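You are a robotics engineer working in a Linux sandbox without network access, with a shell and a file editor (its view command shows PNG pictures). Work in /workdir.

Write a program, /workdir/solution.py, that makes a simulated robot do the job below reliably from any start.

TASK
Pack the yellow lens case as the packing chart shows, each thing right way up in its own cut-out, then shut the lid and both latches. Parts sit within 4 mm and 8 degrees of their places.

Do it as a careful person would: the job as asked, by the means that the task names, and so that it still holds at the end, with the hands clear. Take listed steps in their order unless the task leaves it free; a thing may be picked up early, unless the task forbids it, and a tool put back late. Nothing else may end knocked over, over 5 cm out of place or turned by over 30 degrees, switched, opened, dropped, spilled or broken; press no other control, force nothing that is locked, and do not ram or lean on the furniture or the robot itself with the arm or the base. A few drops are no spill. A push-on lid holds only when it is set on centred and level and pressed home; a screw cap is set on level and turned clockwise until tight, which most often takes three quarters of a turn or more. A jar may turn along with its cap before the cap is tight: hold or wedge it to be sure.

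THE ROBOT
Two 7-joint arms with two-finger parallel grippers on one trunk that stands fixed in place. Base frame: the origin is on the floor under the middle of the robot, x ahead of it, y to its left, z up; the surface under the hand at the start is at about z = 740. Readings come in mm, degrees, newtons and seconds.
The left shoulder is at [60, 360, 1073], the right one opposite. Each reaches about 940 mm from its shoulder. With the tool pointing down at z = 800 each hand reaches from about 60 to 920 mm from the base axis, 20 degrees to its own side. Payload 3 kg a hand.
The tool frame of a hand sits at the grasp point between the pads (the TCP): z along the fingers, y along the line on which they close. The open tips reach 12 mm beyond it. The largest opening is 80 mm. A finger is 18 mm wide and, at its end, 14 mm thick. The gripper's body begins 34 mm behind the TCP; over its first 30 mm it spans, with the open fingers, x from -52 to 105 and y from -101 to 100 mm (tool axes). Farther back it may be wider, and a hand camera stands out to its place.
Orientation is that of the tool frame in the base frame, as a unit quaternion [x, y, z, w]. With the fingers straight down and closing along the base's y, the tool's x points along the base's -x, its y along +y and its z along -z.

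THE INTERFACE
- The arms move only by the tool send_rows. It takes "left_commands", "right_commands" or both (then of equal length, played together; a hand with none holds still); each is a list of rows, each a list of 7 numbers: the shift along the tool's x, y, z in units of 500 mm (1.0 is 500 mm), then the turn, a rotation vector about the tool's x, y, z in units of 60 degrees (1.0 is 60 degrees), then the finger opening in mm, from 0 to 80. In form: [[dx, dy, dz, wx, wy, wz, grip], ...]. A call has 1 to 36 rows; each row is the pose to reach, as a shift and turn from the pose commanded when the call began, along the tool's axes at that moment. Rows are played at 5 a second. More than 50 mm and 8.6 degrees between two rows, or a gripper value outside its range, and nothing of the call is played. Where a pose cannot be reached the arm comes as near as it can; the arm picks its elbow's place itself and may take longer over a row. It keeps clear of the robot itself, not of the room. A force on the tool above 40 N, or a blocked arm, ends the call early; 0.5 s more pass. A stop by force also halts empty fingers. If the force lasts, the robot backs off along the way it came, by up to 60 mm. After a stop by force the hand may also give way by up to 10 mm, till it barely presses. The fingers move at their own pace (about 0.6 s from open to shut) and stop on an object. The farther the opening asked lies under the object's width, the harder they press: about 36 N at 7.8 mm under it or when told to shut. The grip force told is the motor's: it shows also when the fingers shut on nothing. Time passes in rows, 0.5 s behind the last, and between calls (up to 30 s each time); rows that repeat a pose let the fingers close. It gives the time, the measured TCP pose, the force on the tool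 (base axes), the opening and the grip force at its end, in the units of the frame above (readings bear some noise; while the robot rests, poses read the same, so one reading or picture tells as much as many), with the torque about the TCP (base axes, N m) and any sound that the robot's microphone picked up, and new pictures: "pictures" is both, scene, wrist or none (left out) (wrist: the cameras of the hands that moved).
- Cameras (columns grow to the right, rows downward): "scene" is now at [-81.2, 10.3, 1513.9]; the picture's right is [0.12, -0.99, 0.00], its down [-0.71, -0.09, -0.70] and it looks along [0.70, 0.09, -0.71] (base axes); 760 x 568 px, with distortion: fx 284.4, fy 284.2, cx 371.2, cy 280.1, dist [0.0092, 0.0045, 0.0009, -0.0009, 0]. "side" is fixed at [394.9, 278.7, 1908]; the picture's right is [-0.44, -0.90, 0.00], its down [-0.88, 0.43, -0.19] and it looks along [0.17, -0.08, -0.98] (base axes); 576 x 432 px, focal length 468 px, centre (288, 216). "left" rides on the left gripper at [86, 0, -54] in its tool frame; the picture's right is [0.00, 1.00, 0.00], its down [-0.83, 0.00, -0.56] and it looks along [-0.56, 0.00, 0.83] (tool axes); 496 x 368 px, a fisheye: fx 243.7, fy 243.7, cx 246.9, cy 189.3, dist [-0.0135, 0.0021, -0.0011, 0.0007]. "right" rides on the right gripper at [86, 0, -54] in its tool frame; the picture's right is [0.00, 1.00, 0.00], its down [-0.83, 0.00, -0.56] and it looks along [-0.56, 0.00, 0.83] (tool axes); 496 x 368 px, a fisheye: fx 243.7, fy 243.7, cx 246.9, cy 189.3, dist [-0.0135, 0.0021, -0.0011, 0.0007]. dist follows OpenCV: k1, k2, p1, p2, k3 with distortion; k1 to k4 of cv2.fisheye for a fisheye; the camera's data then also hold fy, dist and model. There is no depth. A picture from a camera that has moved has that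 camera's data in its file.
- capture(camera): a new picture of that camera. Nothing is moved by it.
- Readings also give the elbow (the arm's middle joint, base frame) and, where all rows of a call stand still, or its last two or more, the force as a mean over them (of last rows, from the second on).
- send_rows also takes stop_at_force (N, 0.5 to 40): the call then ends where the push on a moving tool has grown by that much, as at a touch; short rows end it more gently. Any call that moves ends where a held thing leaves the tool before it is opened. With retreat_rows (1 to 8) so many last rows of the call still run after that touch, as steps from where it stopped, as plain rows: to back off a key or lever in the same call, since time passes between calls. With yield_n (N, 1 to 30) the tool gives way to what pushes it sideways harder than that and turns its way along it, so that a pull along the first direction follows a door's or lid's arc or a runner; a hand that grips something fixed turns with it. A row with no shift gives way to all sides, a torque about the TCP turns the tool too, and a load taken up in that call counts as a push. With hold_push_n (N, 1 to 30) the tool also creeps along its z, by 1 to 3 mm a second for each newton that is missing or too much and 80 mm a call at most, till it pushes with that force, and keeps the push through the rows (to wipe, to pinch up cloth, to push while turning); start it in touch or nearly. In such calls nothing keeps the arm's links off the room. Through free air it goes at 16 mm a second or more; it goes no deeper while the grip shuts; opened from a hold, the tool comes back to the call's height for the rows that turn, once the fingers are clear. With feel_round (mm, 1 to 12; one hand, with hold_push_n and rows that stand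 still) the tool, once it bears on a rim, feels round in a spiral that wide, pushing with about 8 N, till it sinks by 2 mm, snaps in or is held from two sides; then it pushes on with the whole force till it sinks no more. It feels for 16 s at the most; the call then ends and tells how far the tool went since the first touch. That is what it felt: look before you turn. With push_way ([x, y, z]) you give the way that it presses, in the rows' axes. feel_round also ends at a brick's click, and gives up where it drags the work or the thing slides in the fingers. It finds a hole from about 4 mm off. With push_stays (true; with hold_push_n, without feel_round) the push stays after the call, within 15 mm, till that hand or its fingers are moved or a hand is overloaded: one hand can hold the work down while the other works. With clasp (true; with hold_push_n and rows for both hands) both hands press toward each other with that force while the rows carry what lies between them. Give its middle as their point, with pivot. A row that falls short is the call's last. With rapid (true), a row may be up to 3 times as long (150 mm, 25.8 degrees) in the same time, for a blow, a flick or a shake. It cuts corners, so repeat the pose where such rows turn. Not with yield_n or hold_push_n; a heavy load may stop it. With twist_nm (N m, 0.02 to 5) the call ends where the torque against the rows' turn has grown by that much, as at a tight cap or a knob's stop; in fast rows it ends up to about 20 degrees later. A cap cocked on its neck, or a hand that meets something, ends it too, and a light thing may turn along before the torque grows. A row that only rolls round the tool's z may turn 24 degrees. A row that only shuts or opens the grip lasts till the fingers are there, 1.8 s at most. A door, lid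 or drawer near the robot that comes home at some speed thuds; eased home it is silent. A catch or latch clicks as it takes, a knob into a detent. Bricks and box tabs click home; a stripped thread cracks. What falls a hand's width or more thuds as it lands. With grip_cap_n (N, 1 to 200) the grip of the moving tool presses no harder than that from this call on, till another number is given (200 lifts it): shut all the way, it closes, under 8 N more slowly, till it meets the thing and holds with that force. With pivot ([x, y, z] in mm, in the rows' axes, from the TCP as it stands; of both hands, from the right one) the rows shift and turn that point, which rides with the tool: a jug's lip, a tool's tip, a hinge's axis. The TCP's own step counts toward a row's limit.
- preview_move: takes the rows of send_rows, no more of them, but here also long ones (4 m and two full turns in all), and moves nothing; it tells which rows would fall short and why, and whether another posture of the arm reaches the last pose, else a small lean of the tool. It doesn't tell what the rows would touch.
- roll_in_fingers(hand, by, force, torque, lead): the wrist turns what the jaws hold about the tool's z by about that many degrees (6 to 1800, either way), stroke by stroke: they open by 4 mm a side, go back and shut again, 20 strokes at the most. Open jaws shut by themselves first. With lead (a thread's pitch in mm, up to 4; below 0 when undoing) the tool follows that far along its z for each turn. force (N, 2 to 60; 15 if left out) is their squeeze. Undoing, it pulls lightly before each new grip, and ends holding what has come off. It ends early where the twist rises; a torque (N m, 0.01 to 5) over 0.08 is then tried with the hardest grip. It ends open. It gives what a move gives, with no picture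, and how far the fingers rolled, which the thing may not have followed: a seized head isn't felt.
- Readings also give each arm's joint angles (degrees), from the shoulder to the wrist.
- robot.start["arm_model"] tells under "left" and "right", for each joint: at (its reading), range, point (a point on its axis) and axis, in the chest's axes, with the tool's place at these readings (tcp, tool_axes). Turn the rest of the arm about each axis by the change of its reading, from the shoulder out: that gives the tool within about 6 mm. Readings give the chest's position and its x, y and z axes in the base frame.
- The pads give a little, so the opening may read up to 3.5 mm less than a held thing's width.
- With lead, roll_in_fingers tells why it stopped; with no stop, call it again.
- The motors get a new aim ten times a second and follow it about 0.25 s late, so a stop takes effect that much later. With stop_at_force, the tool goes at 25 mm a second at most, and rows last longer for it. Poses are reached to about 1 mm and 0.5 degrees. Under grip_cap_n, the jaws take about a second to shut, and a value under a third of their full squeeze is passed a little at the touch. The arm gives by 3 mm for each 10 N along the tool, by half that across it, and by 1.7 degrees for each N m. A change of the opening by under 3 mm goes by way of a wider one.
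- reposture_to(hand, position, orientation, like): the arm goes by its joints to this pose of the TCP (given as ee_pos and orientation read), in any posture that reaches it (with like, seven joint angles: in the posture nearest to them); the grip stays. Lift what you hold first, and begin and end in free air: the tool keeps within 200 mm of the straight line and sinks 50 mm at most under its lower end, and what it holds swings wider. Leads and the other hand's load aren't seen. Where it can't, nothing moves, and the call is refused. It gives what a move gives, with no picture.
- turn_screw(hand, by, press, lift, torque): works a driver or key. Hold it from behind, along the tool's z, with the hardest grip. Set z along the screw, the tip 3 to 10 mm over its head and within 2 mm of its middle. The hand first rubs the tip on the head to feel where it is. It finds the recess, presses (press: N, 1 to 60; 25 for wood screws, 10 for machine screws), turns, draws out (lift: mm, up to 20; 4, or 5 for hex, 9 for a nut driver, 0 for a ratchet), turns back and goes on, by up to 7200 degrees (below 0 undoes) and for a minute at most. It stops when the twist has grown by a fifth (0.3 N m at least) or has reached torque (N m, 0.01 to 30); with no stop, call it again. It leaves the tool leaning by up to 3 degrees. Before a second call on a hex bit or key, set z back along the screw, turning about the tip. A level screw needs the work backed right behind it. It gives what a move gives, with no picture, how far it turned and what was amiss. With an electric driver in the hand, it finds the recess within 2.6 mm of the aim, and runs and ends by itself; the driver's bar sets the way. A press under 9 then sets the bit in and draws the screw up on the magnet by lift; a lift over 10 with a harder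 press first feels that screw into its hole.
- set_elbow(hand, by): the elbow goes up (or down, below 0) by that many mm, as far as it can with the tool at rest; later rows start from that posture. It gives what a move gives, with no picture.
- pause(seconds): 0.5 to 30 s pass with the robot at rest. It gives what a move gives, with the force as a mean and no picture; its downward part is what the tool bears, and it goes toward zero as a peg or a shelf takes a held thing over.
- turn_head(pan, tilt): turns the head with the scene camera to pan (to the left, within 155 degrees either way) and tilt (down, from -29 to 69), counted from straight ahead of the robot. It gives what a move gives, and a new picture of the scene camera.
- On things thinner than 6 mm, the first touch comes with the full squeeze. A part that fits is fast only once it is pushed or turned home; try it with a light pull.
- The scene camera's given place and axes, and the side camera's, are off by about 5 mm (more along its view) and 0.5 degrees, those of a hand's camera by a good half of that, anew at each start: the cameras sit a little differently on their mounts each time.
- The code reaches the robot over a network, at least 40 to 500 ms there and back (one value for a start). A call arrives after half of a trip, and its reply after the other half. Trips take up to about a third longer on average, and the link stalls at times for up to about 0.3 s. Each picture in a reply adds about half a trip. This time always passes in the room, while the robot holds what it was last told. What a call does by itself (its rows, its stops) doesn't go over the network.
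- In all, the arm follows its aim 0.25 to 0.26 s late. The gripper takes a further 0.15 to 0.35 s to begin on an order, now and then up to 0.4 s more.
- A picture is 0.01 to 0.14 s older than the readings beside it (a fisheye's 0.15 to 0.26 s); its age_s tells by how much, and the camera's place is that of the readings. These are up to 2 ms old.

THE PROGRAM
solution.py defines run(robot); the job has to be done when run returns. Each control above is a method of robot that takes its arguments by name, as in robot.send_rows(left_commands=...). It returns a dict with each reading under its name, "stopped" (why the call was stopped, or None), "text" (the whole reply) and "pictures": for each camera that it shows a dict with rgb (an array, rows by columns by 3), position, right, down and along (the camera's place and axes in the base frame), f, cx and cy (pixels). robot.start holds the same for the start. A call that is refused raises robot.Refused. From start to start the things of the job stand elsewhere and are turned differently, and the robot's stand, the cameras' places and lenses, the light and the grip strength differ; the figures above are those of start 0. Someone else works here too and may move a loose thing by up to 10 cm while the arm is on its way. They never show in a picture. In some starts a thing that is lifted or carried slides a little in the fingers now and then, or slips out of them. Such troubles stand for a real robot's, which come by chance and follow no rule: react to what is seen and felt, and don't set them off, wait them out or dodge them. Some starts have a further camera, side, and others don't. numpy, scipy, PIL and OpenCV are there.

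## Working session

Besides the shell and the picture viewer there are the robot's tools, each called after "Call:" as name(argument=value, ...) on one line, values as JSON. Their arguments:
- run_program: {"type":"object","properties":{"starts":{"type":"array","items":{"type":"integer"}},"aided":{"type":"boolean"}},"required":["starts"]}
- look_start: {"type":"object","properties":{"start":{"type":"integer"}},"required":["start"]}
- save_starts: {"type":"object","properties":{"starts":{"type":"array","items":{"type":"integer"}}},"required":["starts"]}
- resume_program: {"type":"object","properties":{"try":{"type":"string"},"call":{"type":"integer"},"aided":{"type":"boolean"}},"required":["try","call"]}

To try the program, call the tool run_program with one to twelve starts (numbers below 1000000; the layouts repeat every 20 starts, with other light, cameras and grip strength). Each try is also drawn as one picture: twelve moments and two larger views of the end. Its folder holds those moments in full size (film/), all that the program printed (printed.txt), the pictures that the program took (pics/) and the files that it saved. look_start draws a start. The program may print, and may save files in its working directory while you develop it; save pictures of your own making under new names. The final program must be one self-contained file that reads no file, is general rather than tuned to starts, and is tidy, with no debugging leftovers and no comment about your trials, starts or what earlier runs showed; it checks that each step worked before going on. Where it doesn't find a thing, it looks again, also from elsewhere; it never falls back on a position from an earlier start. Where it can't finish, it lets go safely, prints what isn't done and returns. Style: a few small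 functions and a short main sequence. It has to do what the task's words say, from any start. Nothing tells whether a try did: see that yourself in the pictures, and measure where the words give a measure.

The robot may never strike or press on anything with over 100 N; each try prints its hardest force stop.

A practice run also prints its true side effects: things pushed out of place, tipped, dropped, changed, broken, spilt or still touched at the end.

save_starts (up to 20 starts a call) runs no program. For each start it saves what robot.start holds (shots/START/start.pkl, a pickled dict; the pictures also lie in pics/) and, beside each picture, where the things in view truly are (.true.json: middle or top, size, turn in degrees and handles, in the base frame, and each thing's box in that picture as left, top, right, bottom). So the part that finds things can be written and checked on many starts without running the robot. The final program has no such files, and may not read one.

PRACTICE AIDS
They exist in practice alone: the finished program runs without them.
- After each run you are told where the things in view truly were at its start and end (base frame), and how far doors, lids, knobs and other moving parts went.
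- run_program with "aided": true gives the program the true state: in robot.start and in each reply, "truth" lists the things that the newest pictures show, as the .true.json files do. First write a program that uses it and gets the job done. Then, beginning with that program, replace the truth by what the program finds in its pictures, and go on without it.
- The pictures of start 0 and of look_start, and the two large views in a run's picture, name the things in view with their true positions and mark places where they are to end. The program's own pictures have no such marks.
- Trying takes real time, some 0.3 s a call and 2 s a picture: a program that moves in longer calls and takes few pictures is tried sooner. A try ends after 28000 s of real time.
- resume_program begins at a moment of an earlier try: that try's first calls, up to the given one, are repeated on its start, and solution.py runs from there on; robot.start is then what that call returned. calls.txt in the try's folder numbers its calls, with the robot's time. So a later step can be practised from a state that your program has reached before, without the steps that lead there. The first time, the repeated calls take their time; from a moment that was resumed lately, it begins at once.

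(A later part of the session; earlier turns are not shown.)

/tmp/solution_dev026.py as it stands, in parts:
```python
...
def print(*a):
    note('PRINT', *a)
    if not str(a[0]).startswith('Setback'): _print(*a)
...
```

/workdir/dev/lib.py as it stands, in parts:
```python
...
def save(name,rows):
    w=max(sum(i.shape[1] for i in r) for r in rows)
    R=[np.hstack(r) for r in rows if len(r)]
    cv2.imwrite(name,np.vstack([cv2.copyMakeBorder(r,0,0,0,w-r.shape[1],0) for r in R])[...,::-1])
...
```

Call:
run_program(starts=[172,173,174,175,176,177,178,179], aided=false)

```text
start 172: the program ran to its end; ended at 614 s after 323 calls; force stops 0; side effects: none; picture: runs/028_start172/film.png
truly, at the start (base frame, mm): wide lens middle [552.0, -169.0, 770.0], turned 163.0 degrees; portrait lens middle [583.0, 376.0, 778.0], turned -148.0 degrees; fisheye lens middle [364.0, 298.0, 765.0], turned 92.0 degrees; air blower middle [491.0, -301.0, 783.0], turned 164.0 degrees; flash unit middle [300.0, 76.0, 777.0], turned 56.0 degrees; orange battery middle [305.0, -26.0, 767.0], turned -17.0 degrees; orange battery middle [602.0, 506.0, 767.0], turned -69.0 degrees; filter wallet middle [332.0, 358.0, 769.0], turned -155.0 degrees; card holder middle [467.0, -99.0, 763.0], turned 0.0 degrees; lens brush middle [410.0, 465.0, 751.0], turned -149.0 degrees; lens case lid middle [613.0, 98.0, 898.0], turned to 100.0 degrees (shut 0.0, open 100.0); yellow lens case middle [457.0, 98.0, 772.0], turned -90.0 degrees; right lens case latch middle [331.0, 13.0, 776.0], turned to 70.0 degrees (shut 0.0, open 70.0); left lens case latch middle [331.0, 183.0, 776.0], turned to 70.0 degrees (shut 0.0, open 70.0); packing chart middle [754.0, 391.0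, 873.0], turned -89.0 degrees
truly, at the end (base frame, mm): wide lens middle [506.0, 190.0, 800.0], turned 143.0 degrees; portrait lens middle [506.0, 115.0, 794.0], turned -127.0 degrees; fisheye lens middle [507.0, 47.0, 801.0], turned 126.0 degrees; air blower middle [507.0, -8.0, 793.0], turned 163.0 degrees; flash unit middle [420.0, 187.0, 795.0], turned 90.0 degrees; orange battery middle [441.0, 87.0, 799.0], turned -90.0 degrees; orange battery middle [440.0, 129.0, 799.0], turned -90.0 degrees; filter wallet middle [447.0, 15.0, 797.0], turned 90.0 degrees; card holder middle [399.0, 9.0, 801.0], turned 90.0 degrees; lens brush middle [391.0, 101.0, 801.0], turned 91.0 degrees; packing chart middle [754.0, 391.0, 873.0], turned -89.0 degrees; right lens case latch middle [355.0, 11.0, 800.0], turned to 0.1 degrees (shut 0.0, open 70.0); left lens case latch middle [354.0, 181.0, 800.0], turned to 0.0 degrees (shut 0.0, open 70.0)
truly, parts that move: lens case lid turns from 0 (shut) to 100 (open) degrees: 100 at the start, 0 to 100 on the way, -0 at the end; right lens case latch turns from 0 (shut) to 70 (open) degrees: 70 at the start, 0.1 to 70 on the way, 0.1 at the end; left lens case latch turns from 0 (shut) to 70 (open) degrees: 70 at the start, 0 to 70 on the way, 0 at the end
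The case is packed, and its lid and both latches are shut.

start 173: the program ran to its end; ended at 700 s after 377 calls; force stops 0; side effects: none; picture: runs/028_start173/film.png
truly, at the start (base frame, mm): wide lens middle [775.0, -66.0, 770.0], turned -152.0 degrees; portrait lens middle [661.0, 425.0, 778.0], turned -4.0 degrees; fisheye lens middle [493.0, 261.0, 765.0], turned -38.0 degrees; air blower middle [490.0, -313.0, 783.0], turned -84.0 degrees; flash unit middle [598.0, -254.0, 777.0], turned -9.0 degrees; orange battery middle [578.0, -359.0, 767.0], turned -97.0 degrees; orange battery middle [534.0, 333.0, 767.0], turned -44.0 degrees; filter wallet middle [609.0, 350.0, 769.0], turned -30.0 degrees; card holder middle [741.0, -185.0, 763.0], turned 143.0 degrees; lens brush middle [426.0, 268.0, 751.0], turned 105.0 degrees; right lens case latch middle [481.0, -37.0, 776.0], turned to 70.0 degrees (shut 0.0, open 70.0); lens case lid middle [763.0, 48.0, 898.0], turned to 100.0 degrees (shut 0.0, open 100.0); packing chart middle [836.0, 321.0, 873.0], turned -91.0 degrees; left lens case latch middle [481.0, 133.0, 776.0], turned to 70.0 degrees (shut 0.0, open 70.0); yellow lens case middle [607.0, 48.0, 772.0], turned -90.0 degrees
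truly, at the end (base frame, mm): wide lens middle [657.0, 141.0, 800.0], turned 106.0 degrees; portrait lens middle [658.0, 65.0, 794.0], turned 7.0 degrees; fisheye lens middle [657.0, 1.0, 801.0], turned -15.0 degrees; air blower middle [657.0, -57.0, 793.0], turned -88.0 degrees; flash unit middle [571.0, 140.0, 795.0], turned 90.0 degrees; orange battery middle [590.0, 40.0, 799.0], turned -91.0 degrees; orange battery middle [592.0, 82.0, 799.0], turned -90.0 degrees; filter wallet middle [596.0, -31.0, 797.0], turned -90.0 degrees; card holder middle [549.0, -38.0, 801.0], turned -90.0 degrees; lens brush middle [542.0, 54.0, 801.0], turned 90.0 degrees; left lens case latch middle [505.0, 133.0, 800.0], turned to 0.0 degrees (shut 0.0, open 70.0); right lens case latch middle [505.0, -37.0, 800.0], turned to 0.0 degrees (shut 0.0, open 70.0)
truly, parts that move: right lens case latch turns from 0 (shut) to 70 (open) degrees: 70 at the start, -0 to 70 on the way, 0 at the end; lens case lid turns from 0 (shut) to 100 (open) degrees: 100 at the start, -0 to 100 on the way, -0 at the end; left lens case latch turns from 0 (shut) to 70 (open) degrees: 70 at the start, 0 to 70 on the way, 0 at the end
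The case is packed, and its lid and both latches are shut.

start 174: the program ran to its end; ended at 680 s after 395 calls; force stops 0; side effects: none; picture: runs/028_start174/film.png
truly, at the start (base frame, mm): wide lens middle [614.0, -135.0, 770.0], turned -143.0 degrees; portrait lens middle [495.0, 363.0, 778.0], turned 2.0 degrees; fisheye lens middle [347.0, 315.0, 765.0], turned 94.0 degrees; air blower middle [429.0, -268.0, 783.0], turned -28.0 degrees; flash unit middle [519.0, -272.0, 777.0], turned 66.0 degrees; orange battery middle [455.0, -178.0, 767.0], turned 63.0 degrees; orange battery middle [557.0, 414.0, 767.0], turned 171.0 degrees; filter wallet middle [381.0, 457.0, 769.0], turned 171.0 degrees; card holder middle [379.0, -180.0, 763.0], turned 58.0 degrees; lens brush middle [301.0, 480.0, 751.0], turned 72.0 degrees; lens case lid middle [613.0, 48.0, 898.0], turned to 100.0 degrees (shut 0.0, open 100.0); packing chart middle [730.0, 390.0, 873.0], turned -85.0 degrees; yellow lens case middle [457.0, 48.0, 772.0], turned -90.0 degrees; left lens case latch middle [331.0, 133.0, 776.0], turned to 70.0 degrees (shut 0.0, open 70.0); right lens case latch middle [331.0, -37.0, 776.0], turned to 70.0 degrees (shut 0.0, open 70.0)
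truly, at the end (base frame, mm): wide lens middle [506.0, 141.0, 800.0], turned 146.0 degrees; portrait lens middle [506.0, 65.0, 794.0], turned 9.0 degrees; fisheye lens middle [506.0, -1.0, 801.0], turned -40.0 degrees; air blower middle [506.0, -57.0, 793.0], turned -27.0 degrees; flash unit middle [421.0, 139.0, 795.0], turned 90.0 degrees; orange battery middle [441.0, 81.0, 799.0], turned 90.0 degrees; orange battery middle [441.0, 39.0, 799.0], turned -90.0 degrees; filter wallet middle [447.0, -32.0, 797.0], turned 90.0 degrees; card holder middle [399.0, -39.0, 801.0], turned 90.0 degrees; lens brush middle [390.0, 54.0, 801.0], turned -91.0 degrees; packing chart middle [730.0, 390.0, 873.0], turned -85.0 degrees; left lens case latch middle [354.0, 133.0, 800.0], turned to 0.0 degrees (shut 0.0, open 70.0); right lens case latch middle [354.0, -37.0, 800.0], turned to 0.0 degrees (shut 0.0, open 70.0)
truly, parts that move: lens case lid turns from 0 (shut) to 100 (open) degrees: 100 at the start, -0 to 100 on the way, -0 at the end; left lens case latch turns from 0 (shut) to 70 (open) degrees: 70 at the start, 0 to 70 on the way, 0 at the end; right lens case latch turns from 0 (shut) to 70 (open) degrees: 70 at the start, -0 to 70 on the way, 0 at the end
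Setback: the lens brush is not where it was.
The case is packed, and its lid and both latches are shut.

start 175: the program ran to its end; ended at 885 s after 468 calls; force stops 0; side effects: none; picture: runs/028_start175/film.png
truly, at the start (base frame, mm): wide lens middle [792.0, -199.0, 770.0], turned 85.0 degrees; portrait lens middle [667.0, 443.0, 778.0], turned -46.0 degrees; fisheye lens middle [501.0, 212.0, 765.0], turned 6.0 degrees; air blower middle [792.0, -375.0, 783.0], turned -94.0 degrees; flash unit middle [539.0, -304.0, 777.0], turned -98.0 degrees; orange battery middle [689.0, -232.0, 767.0], turned -27.0 degrees; orange battery middle [579.0, 140.0, 767.0], turned 52.0 degrees; filter wallet middle [775.0, 384.0, 769.0], turned 63.0 degrees; card holder middle [493.0, -236.0, 763.0], turned -7.0 degrees; lens brush middle [582.0, 289.0, 751.0], turned -27.0 degrees; left lens case latch middle [481.0, 33.0, 776.0], turned to 70.0 degrees (shut 0.0, open 70.0); right lens case latch middle [481.0, -137.0, 776.0], turned to 70.0 degrees (shut 0.0, open 70.0); lens case lid middle [763.0, -52.0, 898.0], turned to 100.0 degrees (shut 0.0, open 100.0); yellow lens case middle [607.0, -52.0, 772.0], turned -90.0 degrees
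truly, at the end (base frame, mm): wide lens middle [658.0, 40.0, 800.0], turned -15.0 degrees; portrait lens middle [659.0, -36.0, 794.0], turned -4.0 degrees; fisheye lens middle [657.0, -103.0, 801.0], turned 31.0 degrees; air blower middle [657.0, -158.0, 793.0], turned -83.0 degrees; flash unit middle [572.0, 39.0, 795.0], turned -91.0 degrees; orange battery middle [592.0, -19.0, 799.0], turned -91.0 degrees; orange battery middle [591.0, -61.0, 799.0], turned 90.0 degrees; filter wallet middle [596.0, -133.0, 797.0], turned -91.0 degrees; card holder middle [548.0, -138.0, 801.0], turned 89.0 degrees; lens brush middle [542.0, -47.0, 801.0], turned -90.0 degrees; left lens case latch middle [506.0, 33.0, 800.0], turned to 0.0 degrees (shut 0.0, open 70.0); right lens case latch middle [504.0, -136.0, 800.0], turned to 0.0 degrees (shut 0.0, open 70.0)
truly, parts that move: left lens case latch turns from 0 (shut) to 70 (open) degrees: 70 at the start, 0 to 70 on the way, 0 at the end; right lens case latch turns from 0 (shut) to 70 (open) degrees: 70 at the start, 0 to 70 on the way, 0 at the end; lens case lid turns from 0 (shut) to 100 (open) degrees: 100 at the start, -0 to 100 on the way, -0 at the end
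Setback: the left arm stopped: stopped in row 7 (left hand): the held thing left the tool; the commanded pose is now the measured one.
Setback: things have moved near the wide lens.
The case is packed, and its lid and both latches are shut.

start 176: the program ran to its end; ended at 764 s after 392 calls; force stops 0; side effects: none; picture: runs/028_start176/film.png
truly, at the start (base frame, mm): wide lens middle [616.0, -156.0, 770.0], turned -31.0 degrees; portrait lens middle [558.0, 492.0, 778.0], turned -2.0 degrees; fisheye lens middle [612.0, 406.0, 765.0], turned -176.0 degrees; air blower middle [517.0, -271.0, 783.0], turned -92.0 degrees; flash unit middle [357.0, -131.0, 777.0], turned 35.0 degrees; orange battery middle [499.0, -349.0, 767.0], turned -142.0 degrees; orange battery middle [534.0, 296.0, 767.0], turned 20.0 degrees; filter wallet middle [599.0, 327.0, 769.0], turned 112.0 degrees; card holder middle [399.0, -209.0, 763.0], turned -139.0 degrees; lens brush middle [384.0, 318.0, 751.0], turned -103.0 degrees; left lens case latch middle [381.0, 133.0, 776.0], turned to 70.0 degrees (shut 0.0, open 70.0); lens case lid middle [663.0, 48.0, 898.0], turned to 100.0 degrees (shut 0.0, open 100.0); yellow lens case middle [507.0, 48.0, 772.0], turned -90.0 degrees; right lens case latch middle [381.0, -37.0, 776.0], turned to 70.0 degrees (shut 0.0, open 70.0); packing chart middle [846.0, 342.0, 873.0], turned -91.0 degrees
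truly, at the end (base frame, mm): wide lens middle [556.0, 142.0, 800.0], turned -68.0 degrees; portrait lens middle [558.0, 66.0, 794.0], turned -6.0 degrees; fisheye lens middle [558.0, -1.0, 801.0], turned -137.0 degrees; air blower middle [558.0, -56.0, 793.0], turned -89.0 degrees; flash unit middle [470.0, 139.0, 795.0], turned 90.0 degrees; orange battery middle [491.0, 39.0, 799.0], turned -90.0 degrees; card holder middle [450.0, -38.0, 801.0], turned -90.0 degrees; lens brush middle [441.0, 54.0, 801.0], turned -89.0 degrees; left lens case latch middle [405.0, 133.0, 800.0], turned to 0.0 degrees (shut 0.0, open 70.0); right lens case latch middle [405.0, -37.0, 800.0], turned to 0.1 degrees (shut 0.0, open 70.0)
truly, parts that move: left lens case latch turns from 0 (shut) to 70 (open) degrees: 70 at the start, 0 to 70 on the way, 0 at the end; lens case lid turns from 0 (shut) to 100 (open) degrees: 100 at the start, -0 to 100 on the way, -0 at the end; right lens case latch turns from 0 (shut) to 70 (open) degrees: 70 at the start, 0.1 to 70 on the way, 0.1 at the end
Setback: the lens brush did not come to rest in its place.
Setback: the lens brush did not come to rest in its place.
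The case is packed, and its lid and both latches are shut.

start 177: the program ran to its end; ended at 746 s after 372 calls; force stops 0; side effects: none; picture: runs/028_start177/film.png
truly, at the start (base frame, mm): wide lens middle [445.0, -134.0, 770.0], turned 120.0 degrees; portrait lens middle [452.0, 384.0, 778.0], turned -61.0 degrees; fisheye lens middle [425.0, 287.0, 765.0], turned -100.0 degrees; air blower middle [406.0, -267.0, 783.0], turned -85.0 degrees; flash unit middle [347.0, -154.0, 777.0], turned 73.0 degrees; orange battery middle [524.0, -367.0, 767.0], turned 124.0 degrees; orange battery middle [628.0, 300.0, 767.0], turned -27.0 degrees; filter wallet middle [621.0, 219.0, 769.0], turned 88.0 degrees; card holder middle [292.0, -9.0, 763.0], turned -67.0 degrees; lens brush middle [361.0, 527.0, 751.0], turned -164.0 degrees; lens case lid middle [613.0, 98.0, 898.0], turned to 100.0 degrees (shut 0.0, open 100.0); packing chart middle [813.0, 384.0, 873.0], turned -94.0 degrees; left lens case latch middle [331.0, 183.0, 776.0], turned to 70.0 degrees (shut 0.0, open 70.0); yellow lens case middle [457.0, 98.0, 772.0], turned -90.0 degrees
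truly, at the end (base frame, mm): wide lens middle [507.0, 193.0, 800.0], turned 86.0 degrees; portrait lens middle [507.0, 117.0, 794.0], turned -41.0 degrees; fisheye lens middle [507.0, 50.0, 801.0], turned -48.0 degrees; air blower middle [507.0, -6.0, 793.0], turned 137.0 degrees; flash unit middle [421.0, 191.0, 795.0], turned 90.0 degrees; orange battery middle [441.0, 91.0, 799.0], turned 90.0 degrees; orange battery middle [442.0, 133.0, 799.0], turned 90.0 degrees; card holder middle [400.0, 13.0, 801.0], turned -90.0 degrees; lens brush middle [391.0, 105.0, 801.0], turned 90.0 degrees; left lens case latch middle [356.0, 184.0, 800.0], turned to 0.0 degrees (shut 0.0, open 70.0); right lens case latch middle [355.0, 14.0, 800.0], turned to 0.0 degrees (shut 0.0, open 70.0)
truly, parts that move: lens case lid turns from 0 (shut) to 100 (open) degrees: 100 at the start, -0 to 100 on the way, -0 at the end; left lens case latch turns from 0 (shut) to 70 (open) degrees: 70 at the start, 0 to 70 on the way, 0 at the end; right lens case latch turns from 0 (shut) to 70 (open) degrees: 70 at the start, -0 to 70 on the way, 0 at the end
The case is packed, and its lid and both latches are shut.

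start 178: the program ran to its end; ended at 961 s after 511 calls; force stops 0; side effects: none; picture: runs/028_start178/film.png
truly, at the start (base frame, mm): wide lens middle [758.0, -102.0, 770.0], turned 104.0 degrees; portrait lens middle [638.0, 490.0, 778.0], turned 109.0 degrees; fisheye lens middle [489.0, 364.0, 765.0], turned -145.0 degrees; air blower middle [621.0, -330.0, 783.0], turned -54.0 degrees; flash unit middle [678.0, -44.0, 777.0], turned -174.0 degrees; orange battery middle [417.0, -256.0, 767.0], turned 46.0 degrees; orange battery middle [508.0, 551.0, 767.0], turned 49.0 degrees; filter wallet middle [750.0, 314.0, 769.0], turned 141.0 degrees; card holder middle [461.0, -135.0, 763.0], turned 18.0 degrees; lens brush middle [496.0, 502.0, 751.0], turned 7.0 degrees; left lens case latch middle [431.0, 233.0, 776.0], turned to 70.0 degrees (shut 0.0, open 70.0); yellow lens case middle [557.0, 148.0, 772.0], turned -90.0 degrees; right lens case latch middle [431.0, 63.0, 776.0], turned to 70.0 degrees (shut 0.0, open 70.0); lens case lid middle [713.0, 148.0, 898.0], turned to 100.0 degrees (shut 0.0, open 100.0)
truly, at the end (base frame, mm): wide lens middle [607.0, 241.0, 800.0], turned 34.0 degrees; portrait lens middle [607.0, 165.0, 794.0], turned 123.0 degrees; fisheye lens middle [607.0, 98.0, 801.0], turned -138.0 degrees; air blower middle [608.0, 42.0, 793.0], turned -38.0 degrees; flash unit middle [520.0, 238.0, 795.0], turned -90.0 degrees; orange battery middle [542.0, 181.0, 799.0], turned 90.0 degrees; orange battery middle [542.0, 139.0, 799.0], turned 90.0 degrees; filter wallet middle [547.0, 67.0, 797.0], turned -90.0 degrees; card holder middle [499.0, 60.0, 801.0], turned 90.0 degrees; lens brush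 middle [491.0, 152.0, 801.0], turned -90.0 degrees; right lens case latch middle [455.0, 62.0, 800.0], turned to 0.0 degrees (shut 0.0, open 70.0); left lens case latch middle [455.0, 232.0, 800.0], turned to 0.0 degrees (shut 0.0, open 70.0)
truly, parts that move: left lens case latch turns from 0 (shut) to 70 (open) degrees: 70 at the start, 0 to 70 on the way, 0 at the end; right lens case latch turns from 0 (shut) to 70 (open) degrees: 70 at the start, 0 to 70 on the way, 0 at the end; lens case lid turns from 0 (shut) to 100 (open) degrees: 100 at the start, -0 to 100 on the way, -0 at the end
Setback: the portrait lens is not where it was.
Setback: the right arm stopped: stopped (right hand): the held thing left the tool; the commanded pose is now the measured one.
Setback: the left arm stopped: stopped (left hand): the held thing left the tool; the commanded pose is now the measured one.
The case is packed, and its lid and both latches are shut.

start 179: the program ran to its end; ended at 2049 s after 900 calls; force stops 0; side effects: cell pack on the floor; picture: runs/028_start179/film.png
truly, at the start (base frame, mm): wide lens middle [630.0, -196.0, 770.0], turned -140.0 degrees; portrait lens middle [719.0, 540.0, 778.0], turned 18.0 degrees; fisheye lens middle [619.0, 270.0, 765.0], turned 23.0 degrees; air blower middle [686.0, -427.0, 783.0], turned -17.0 degrees; flash unit middle [462.0, 49.0, 777.0], turned 106.0 degrees; orange battery middle [552.0, -193.0, 767.0], turned -9.0 degrees; orange battery middle [435.0, 263.0, 767.0], turned -91.0 degrees; filter wallet middle [540.0, 488.0, 769.0], turned -65.0 degrees; card holder middle [774.0, -95.0, 763.0], turned 52.0 degrees; lens brush middle [772.0, 149.0, 751.0], turned -30.0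 degrees; right lens case latch middle [481.0, -37.0, 776.0], turned to 70.0 degrees (shut 0.0, open 70.0); left lens case latch middle [481.0, 133.0, 776.0], turned to 70.0 degrees (shut 0.0, open 70.0); lens case lid middle [763.0, 48.0, 898.0], turned to 100.0 degrees (shut 0.0, open 100.0); yellow lens case middle [607.0, 48.0, 772.0], turned -90.0 degrees
truly, at the end (base frame, mm): wide lens middle [657.0, 142.0, 800.0], turned -128.0 degrees; portrait lens middle [658.0, 65.0, 794.0], turned 56.0 degrees; fisheye lens middle [659.0, 0.0, 801.0], turned 43.0 degrees; air blower middle [657.0, -57.0, 793.0], turned 6.0 degrees; flash unit middle [573.0, 140.0, 795.0], turned 91.0 degrees; orange battery middle [593.0, 41.0, 799.0], turned -90.0 degrees; orange battery middle [669.0, 142.0, 10.0], turned -124.0 degrees; filter wallet middle [598.0, -32.0, 797.0], turned -90.0 degrees; card holder middle [549.0, -39.0, 801.0], turned 90.0 degrees; lens brush middle [543.0, 54.0, 801.0], turned 90.0 degrees; left lens case latch middle [480.0, 133.0, 776.0], turned to 70.0 degrees (shut 0.0, open 70.0); right lens case latch middle [481.0, -37.0, 776.0], turned to 70.0 degrees (shut 0.0, open 70.0)
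truly, parts that move: right lens case latch turns from 0 (shut) to 70 (open) degrees: 70 at the start, 70 to 70 on the way, 70 at the end; left lens case latch turns from 0 (shut) to 70 (open) degrees: 70 at the start, 70 to 70 on the way, 70 at the end; lens case lid turns from 0 (shut) to 100 (open) degrees: 100 at the start, 12.1 to 100 on the way, 100 at the end
Setback: the wide lens is not where it was.
Setback: the left arm stopped: stopped in row 7 (left hand): the held thing left the tool; the commanded pose is now the measured one.
Setback: not found: battery.
Setback: the right arm stopped: stopped in row 7 (right hand): the held thing left the tool; the commanded pose is now the measured one.
Setback: not found: battery.
Setback: not found: battery.
Setback: not found: battery.
Setback: not found: battery.
Not done: packing the battery; shutting the lid and the latches.
```

```bash
cd /workdir && cat runs/028_start179/printed.txt | cut -c1-150; head -5 runs/028_start179/calls.txt; grep -v -E "(capture|reposture_to|send_rows)$" runs/028_start179/calls.txt | head; ls runs/028_start179/film; ls runs/028_start179/pics/*.png | wc -l
```

```text
Setback: the wide lens is not where it was.
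Setback: the left arm stopped: stopped in row 7 (left hand): the held thing left the tool; the commanded pose is now the measured one.
Setback: not found: battery.
Setback: the right arm stopped: stopped in row 7 (right hand): the held thing left the tool; the commanded pose is now the measured one.
Setback: not found: battery.
Setback: not found: battery.
Setback: not found: battery.
Setback: not found: battery.
Not done: packing the battery; shutting the lid and the latches.
1 2.5 s send_rows
2 3.7 s send_rows
3 5.1 s reposture_to
4 7.1 s reposture_to
5 8.3 s reposture_to
00_0s.png
01_35s.png
02_114s.png
03_161s.png
04_255s.png
05_377s.png
06_688s.png
07_948s.png
08_1189s.png
09_1421s.png
10_1760s.png
11_2049s.png
213
```

View /workdir/runs/028_start179/film.png

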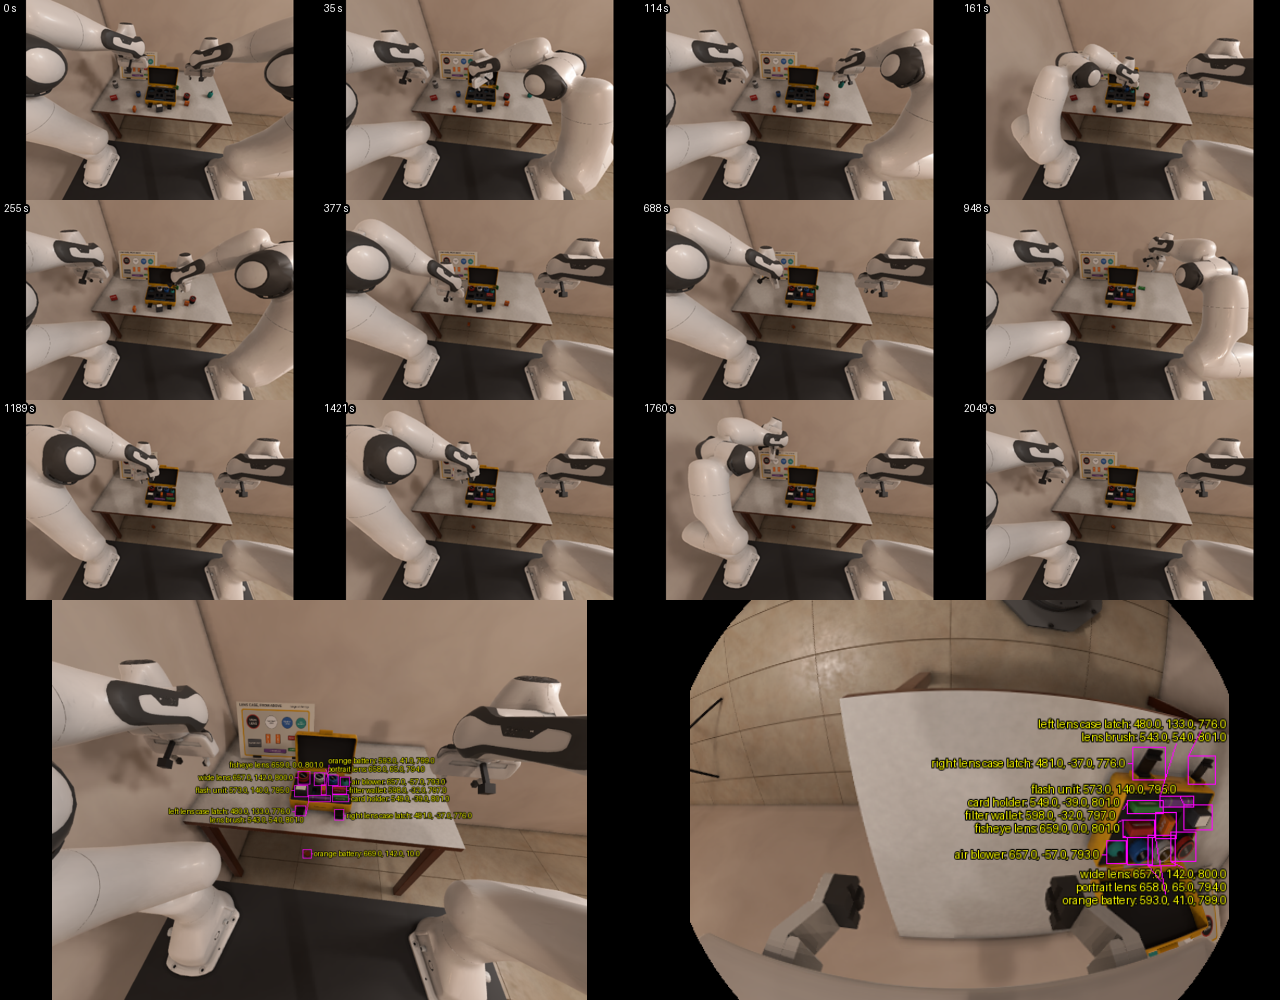

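```bash
cd /workdir && awk '$2>365 && $2<440' runs/028_start179/calls.txt | tr '\n' ';'; echo; ls runs/028_start179/pics/*.png | xargs -n1 basename | sed 's/.png//' | tr '\n' ' '; cat runs/028_start179/pics/$(ls runs/028_start179/pics | grep json | sed -n 50p)
```

```text
204 365.7 s reposture_to;205 365.7 s capture;206 370.3 s send_rows;207 370.3 s capture;208 373.0 s send_rows;209 373.0 s capture;210 375.1 s send_rows;211 377.1 s send_rows;212 378.7 s send_rows;213 379.4 s send_rows;214 382.0 s reposture_to;215 384.3 s send_rows;216 384.4 s capture;217 386.9 s reposture_to;218 386.9 s capture;219 389.4 s reposture_to;220 389.5 s capture;221 392.0 s reposture_to;222 392.0 s capture;223 394.9 s reposture_to;224 397.2 s reposture_to;225 397.2 s capture;226 399.3 s reposture_to;227 400.8 s reposture_to;228 400.8 s capture;229 402.6 s reposture_to;230 405.7 s reposture_to;231 405.8 s capture;232 437.3 s reposture_to;233 439.0 s reposture_to;
000_left 000_right 000_scene 000_side 008_left 012_left 016_left 025_right 028_right 032_right 037_right 041_right 048_left 052_left 060_right 062_right 065_right 076_right 082_right 090_left 093_left 095_left 103_left 112_left 120_left 123_left 125_left 135_left 142_left 150_right 152_right 156_right 158_right 160_right 162_right 166_right 169_right 172_right 176_right 178_right 180_right 182_right 185_right 187_right 189_right 199_right 207_right 214_left 217_left 219_left 227_left 234_left 238_left 240_left 242_left 250_left 252_left 254_left 256_left 260_left 263_left 266_left 273_right 275_right 277_right 279_right 283_right 286_right 292_left 295_left 300_left 304_left 311_right 315_right 319_right 323_right 329_left 333_left 339_right 341_right 343_right 349_right 354_right 362_left 364_left 366_left 372_left 379_left 398_left 401_left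 403_left 412_left 417_left 429_right 432_right 435_right 442_left 444_left 446_left 455_left 460_left 475_right 477_right 479_right 502_right 508_right 510_right 512_right 517_right 520_right 523_right 528_right 537_right 542_right 544_right 559_right 561_right 563_right 577_right 583_right 591_right 593_right 595_right 607_right 616_right 621_right 624_right 627_right 633_left 635_left 637_left 639_left 642_left 645_left 648_left 653_left 656_left 662_right 665_right 669_right 673_right 681_left 685_left 688_left 692_left 698_right 702_right 707_right 710_right 713_right 719_left 721_left 723_left 725_left 728_left 731_left 734_left 739_left 742_left 748_right 751_right 755_right 759_right 766_left 771_left 774_left 778_left 784_right 788_right 793_right 796_right 799_right 805_left 807_left 809_left 811_left 814_left 817_left 820_left 824_left 827_left 834_right 837_right 841_right 845_right 852_left 856_left 860_left 864_left 870_right 874_right 878_right 881_right 884_right 890_left 892_left 894_left 896_left 899_left 902_left 906_left 910_left 913_left 919_right 922_right 926_right 930_right 938_left 942_left 945_left 949_left 955_right 959_right {"position": [504.0, 567.1, 845.9], "right": [0.907, 0.4212, 0.0017], "down": [0.3468, -0.7492, 0.5643], "along": [0.2389, -0.5113, -0.8256], "f": 243.7, "cx": 246.9, "cy": 189.3, "fy": 243.7, "dist": [-0.0135, 0.0021, -0.0011, 0.0007], "model": "fisheye", "age_s": 0.202}
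```

```bash
cd /workdir && python3 - <<'E'
from PIL import Image, ImageDraw
import json
ns=['219_left','227_left','234_left','238_left','240_left','242_left','250_left','252_left','254_left']
W=Image.new('RGB',(496*3,368*3))
for k,n in enumerate(ns):
    im=Image.open(f'runs/028_start179/pics/{n}.png').convert('RGB')
    j=json.load(open(f'runs/028_start179/pics/{n}.json')); print(n,j['position'],j['along'])
    ImageDraw.Draw(im).text((4,4),n,fill=(255,255,0))
    W.paste(im,(496*(k%3),368*(k//3)))
W.save('/tmp/chk179.png')
E
```

```text
219_left [504.0, 567.1, 845.9] [0.2389, -0.5113, -0.8256]
227_left [598.2, 54.8, 920.0] [0.0015, -0.5613, -0.8276]
234_left [599.8, 56.2, 960.0] [0.0018, -0.5617, -0.8273]
238_left [358.9, 264.4, 968.5] [0.4082, 0.0017, -0.9128]
240_left [359.2, 266.3, 895.6] [0.4095, -0.0117, -0.9123]
242_left [359.5, 266.0, 855.1] [0.4098, -0.0118, -0.9121]
250_left [405.1, 182.5, 1063.3] [0.1941, 0.5301, -0.8254]
252_left [349.1, 264.2, 1063.9] [0.5619, -0.0008, -0.8272]
254_left [405.6, 344.4, 1064.3] [0.1926, -0.5292, -0.8264]
```

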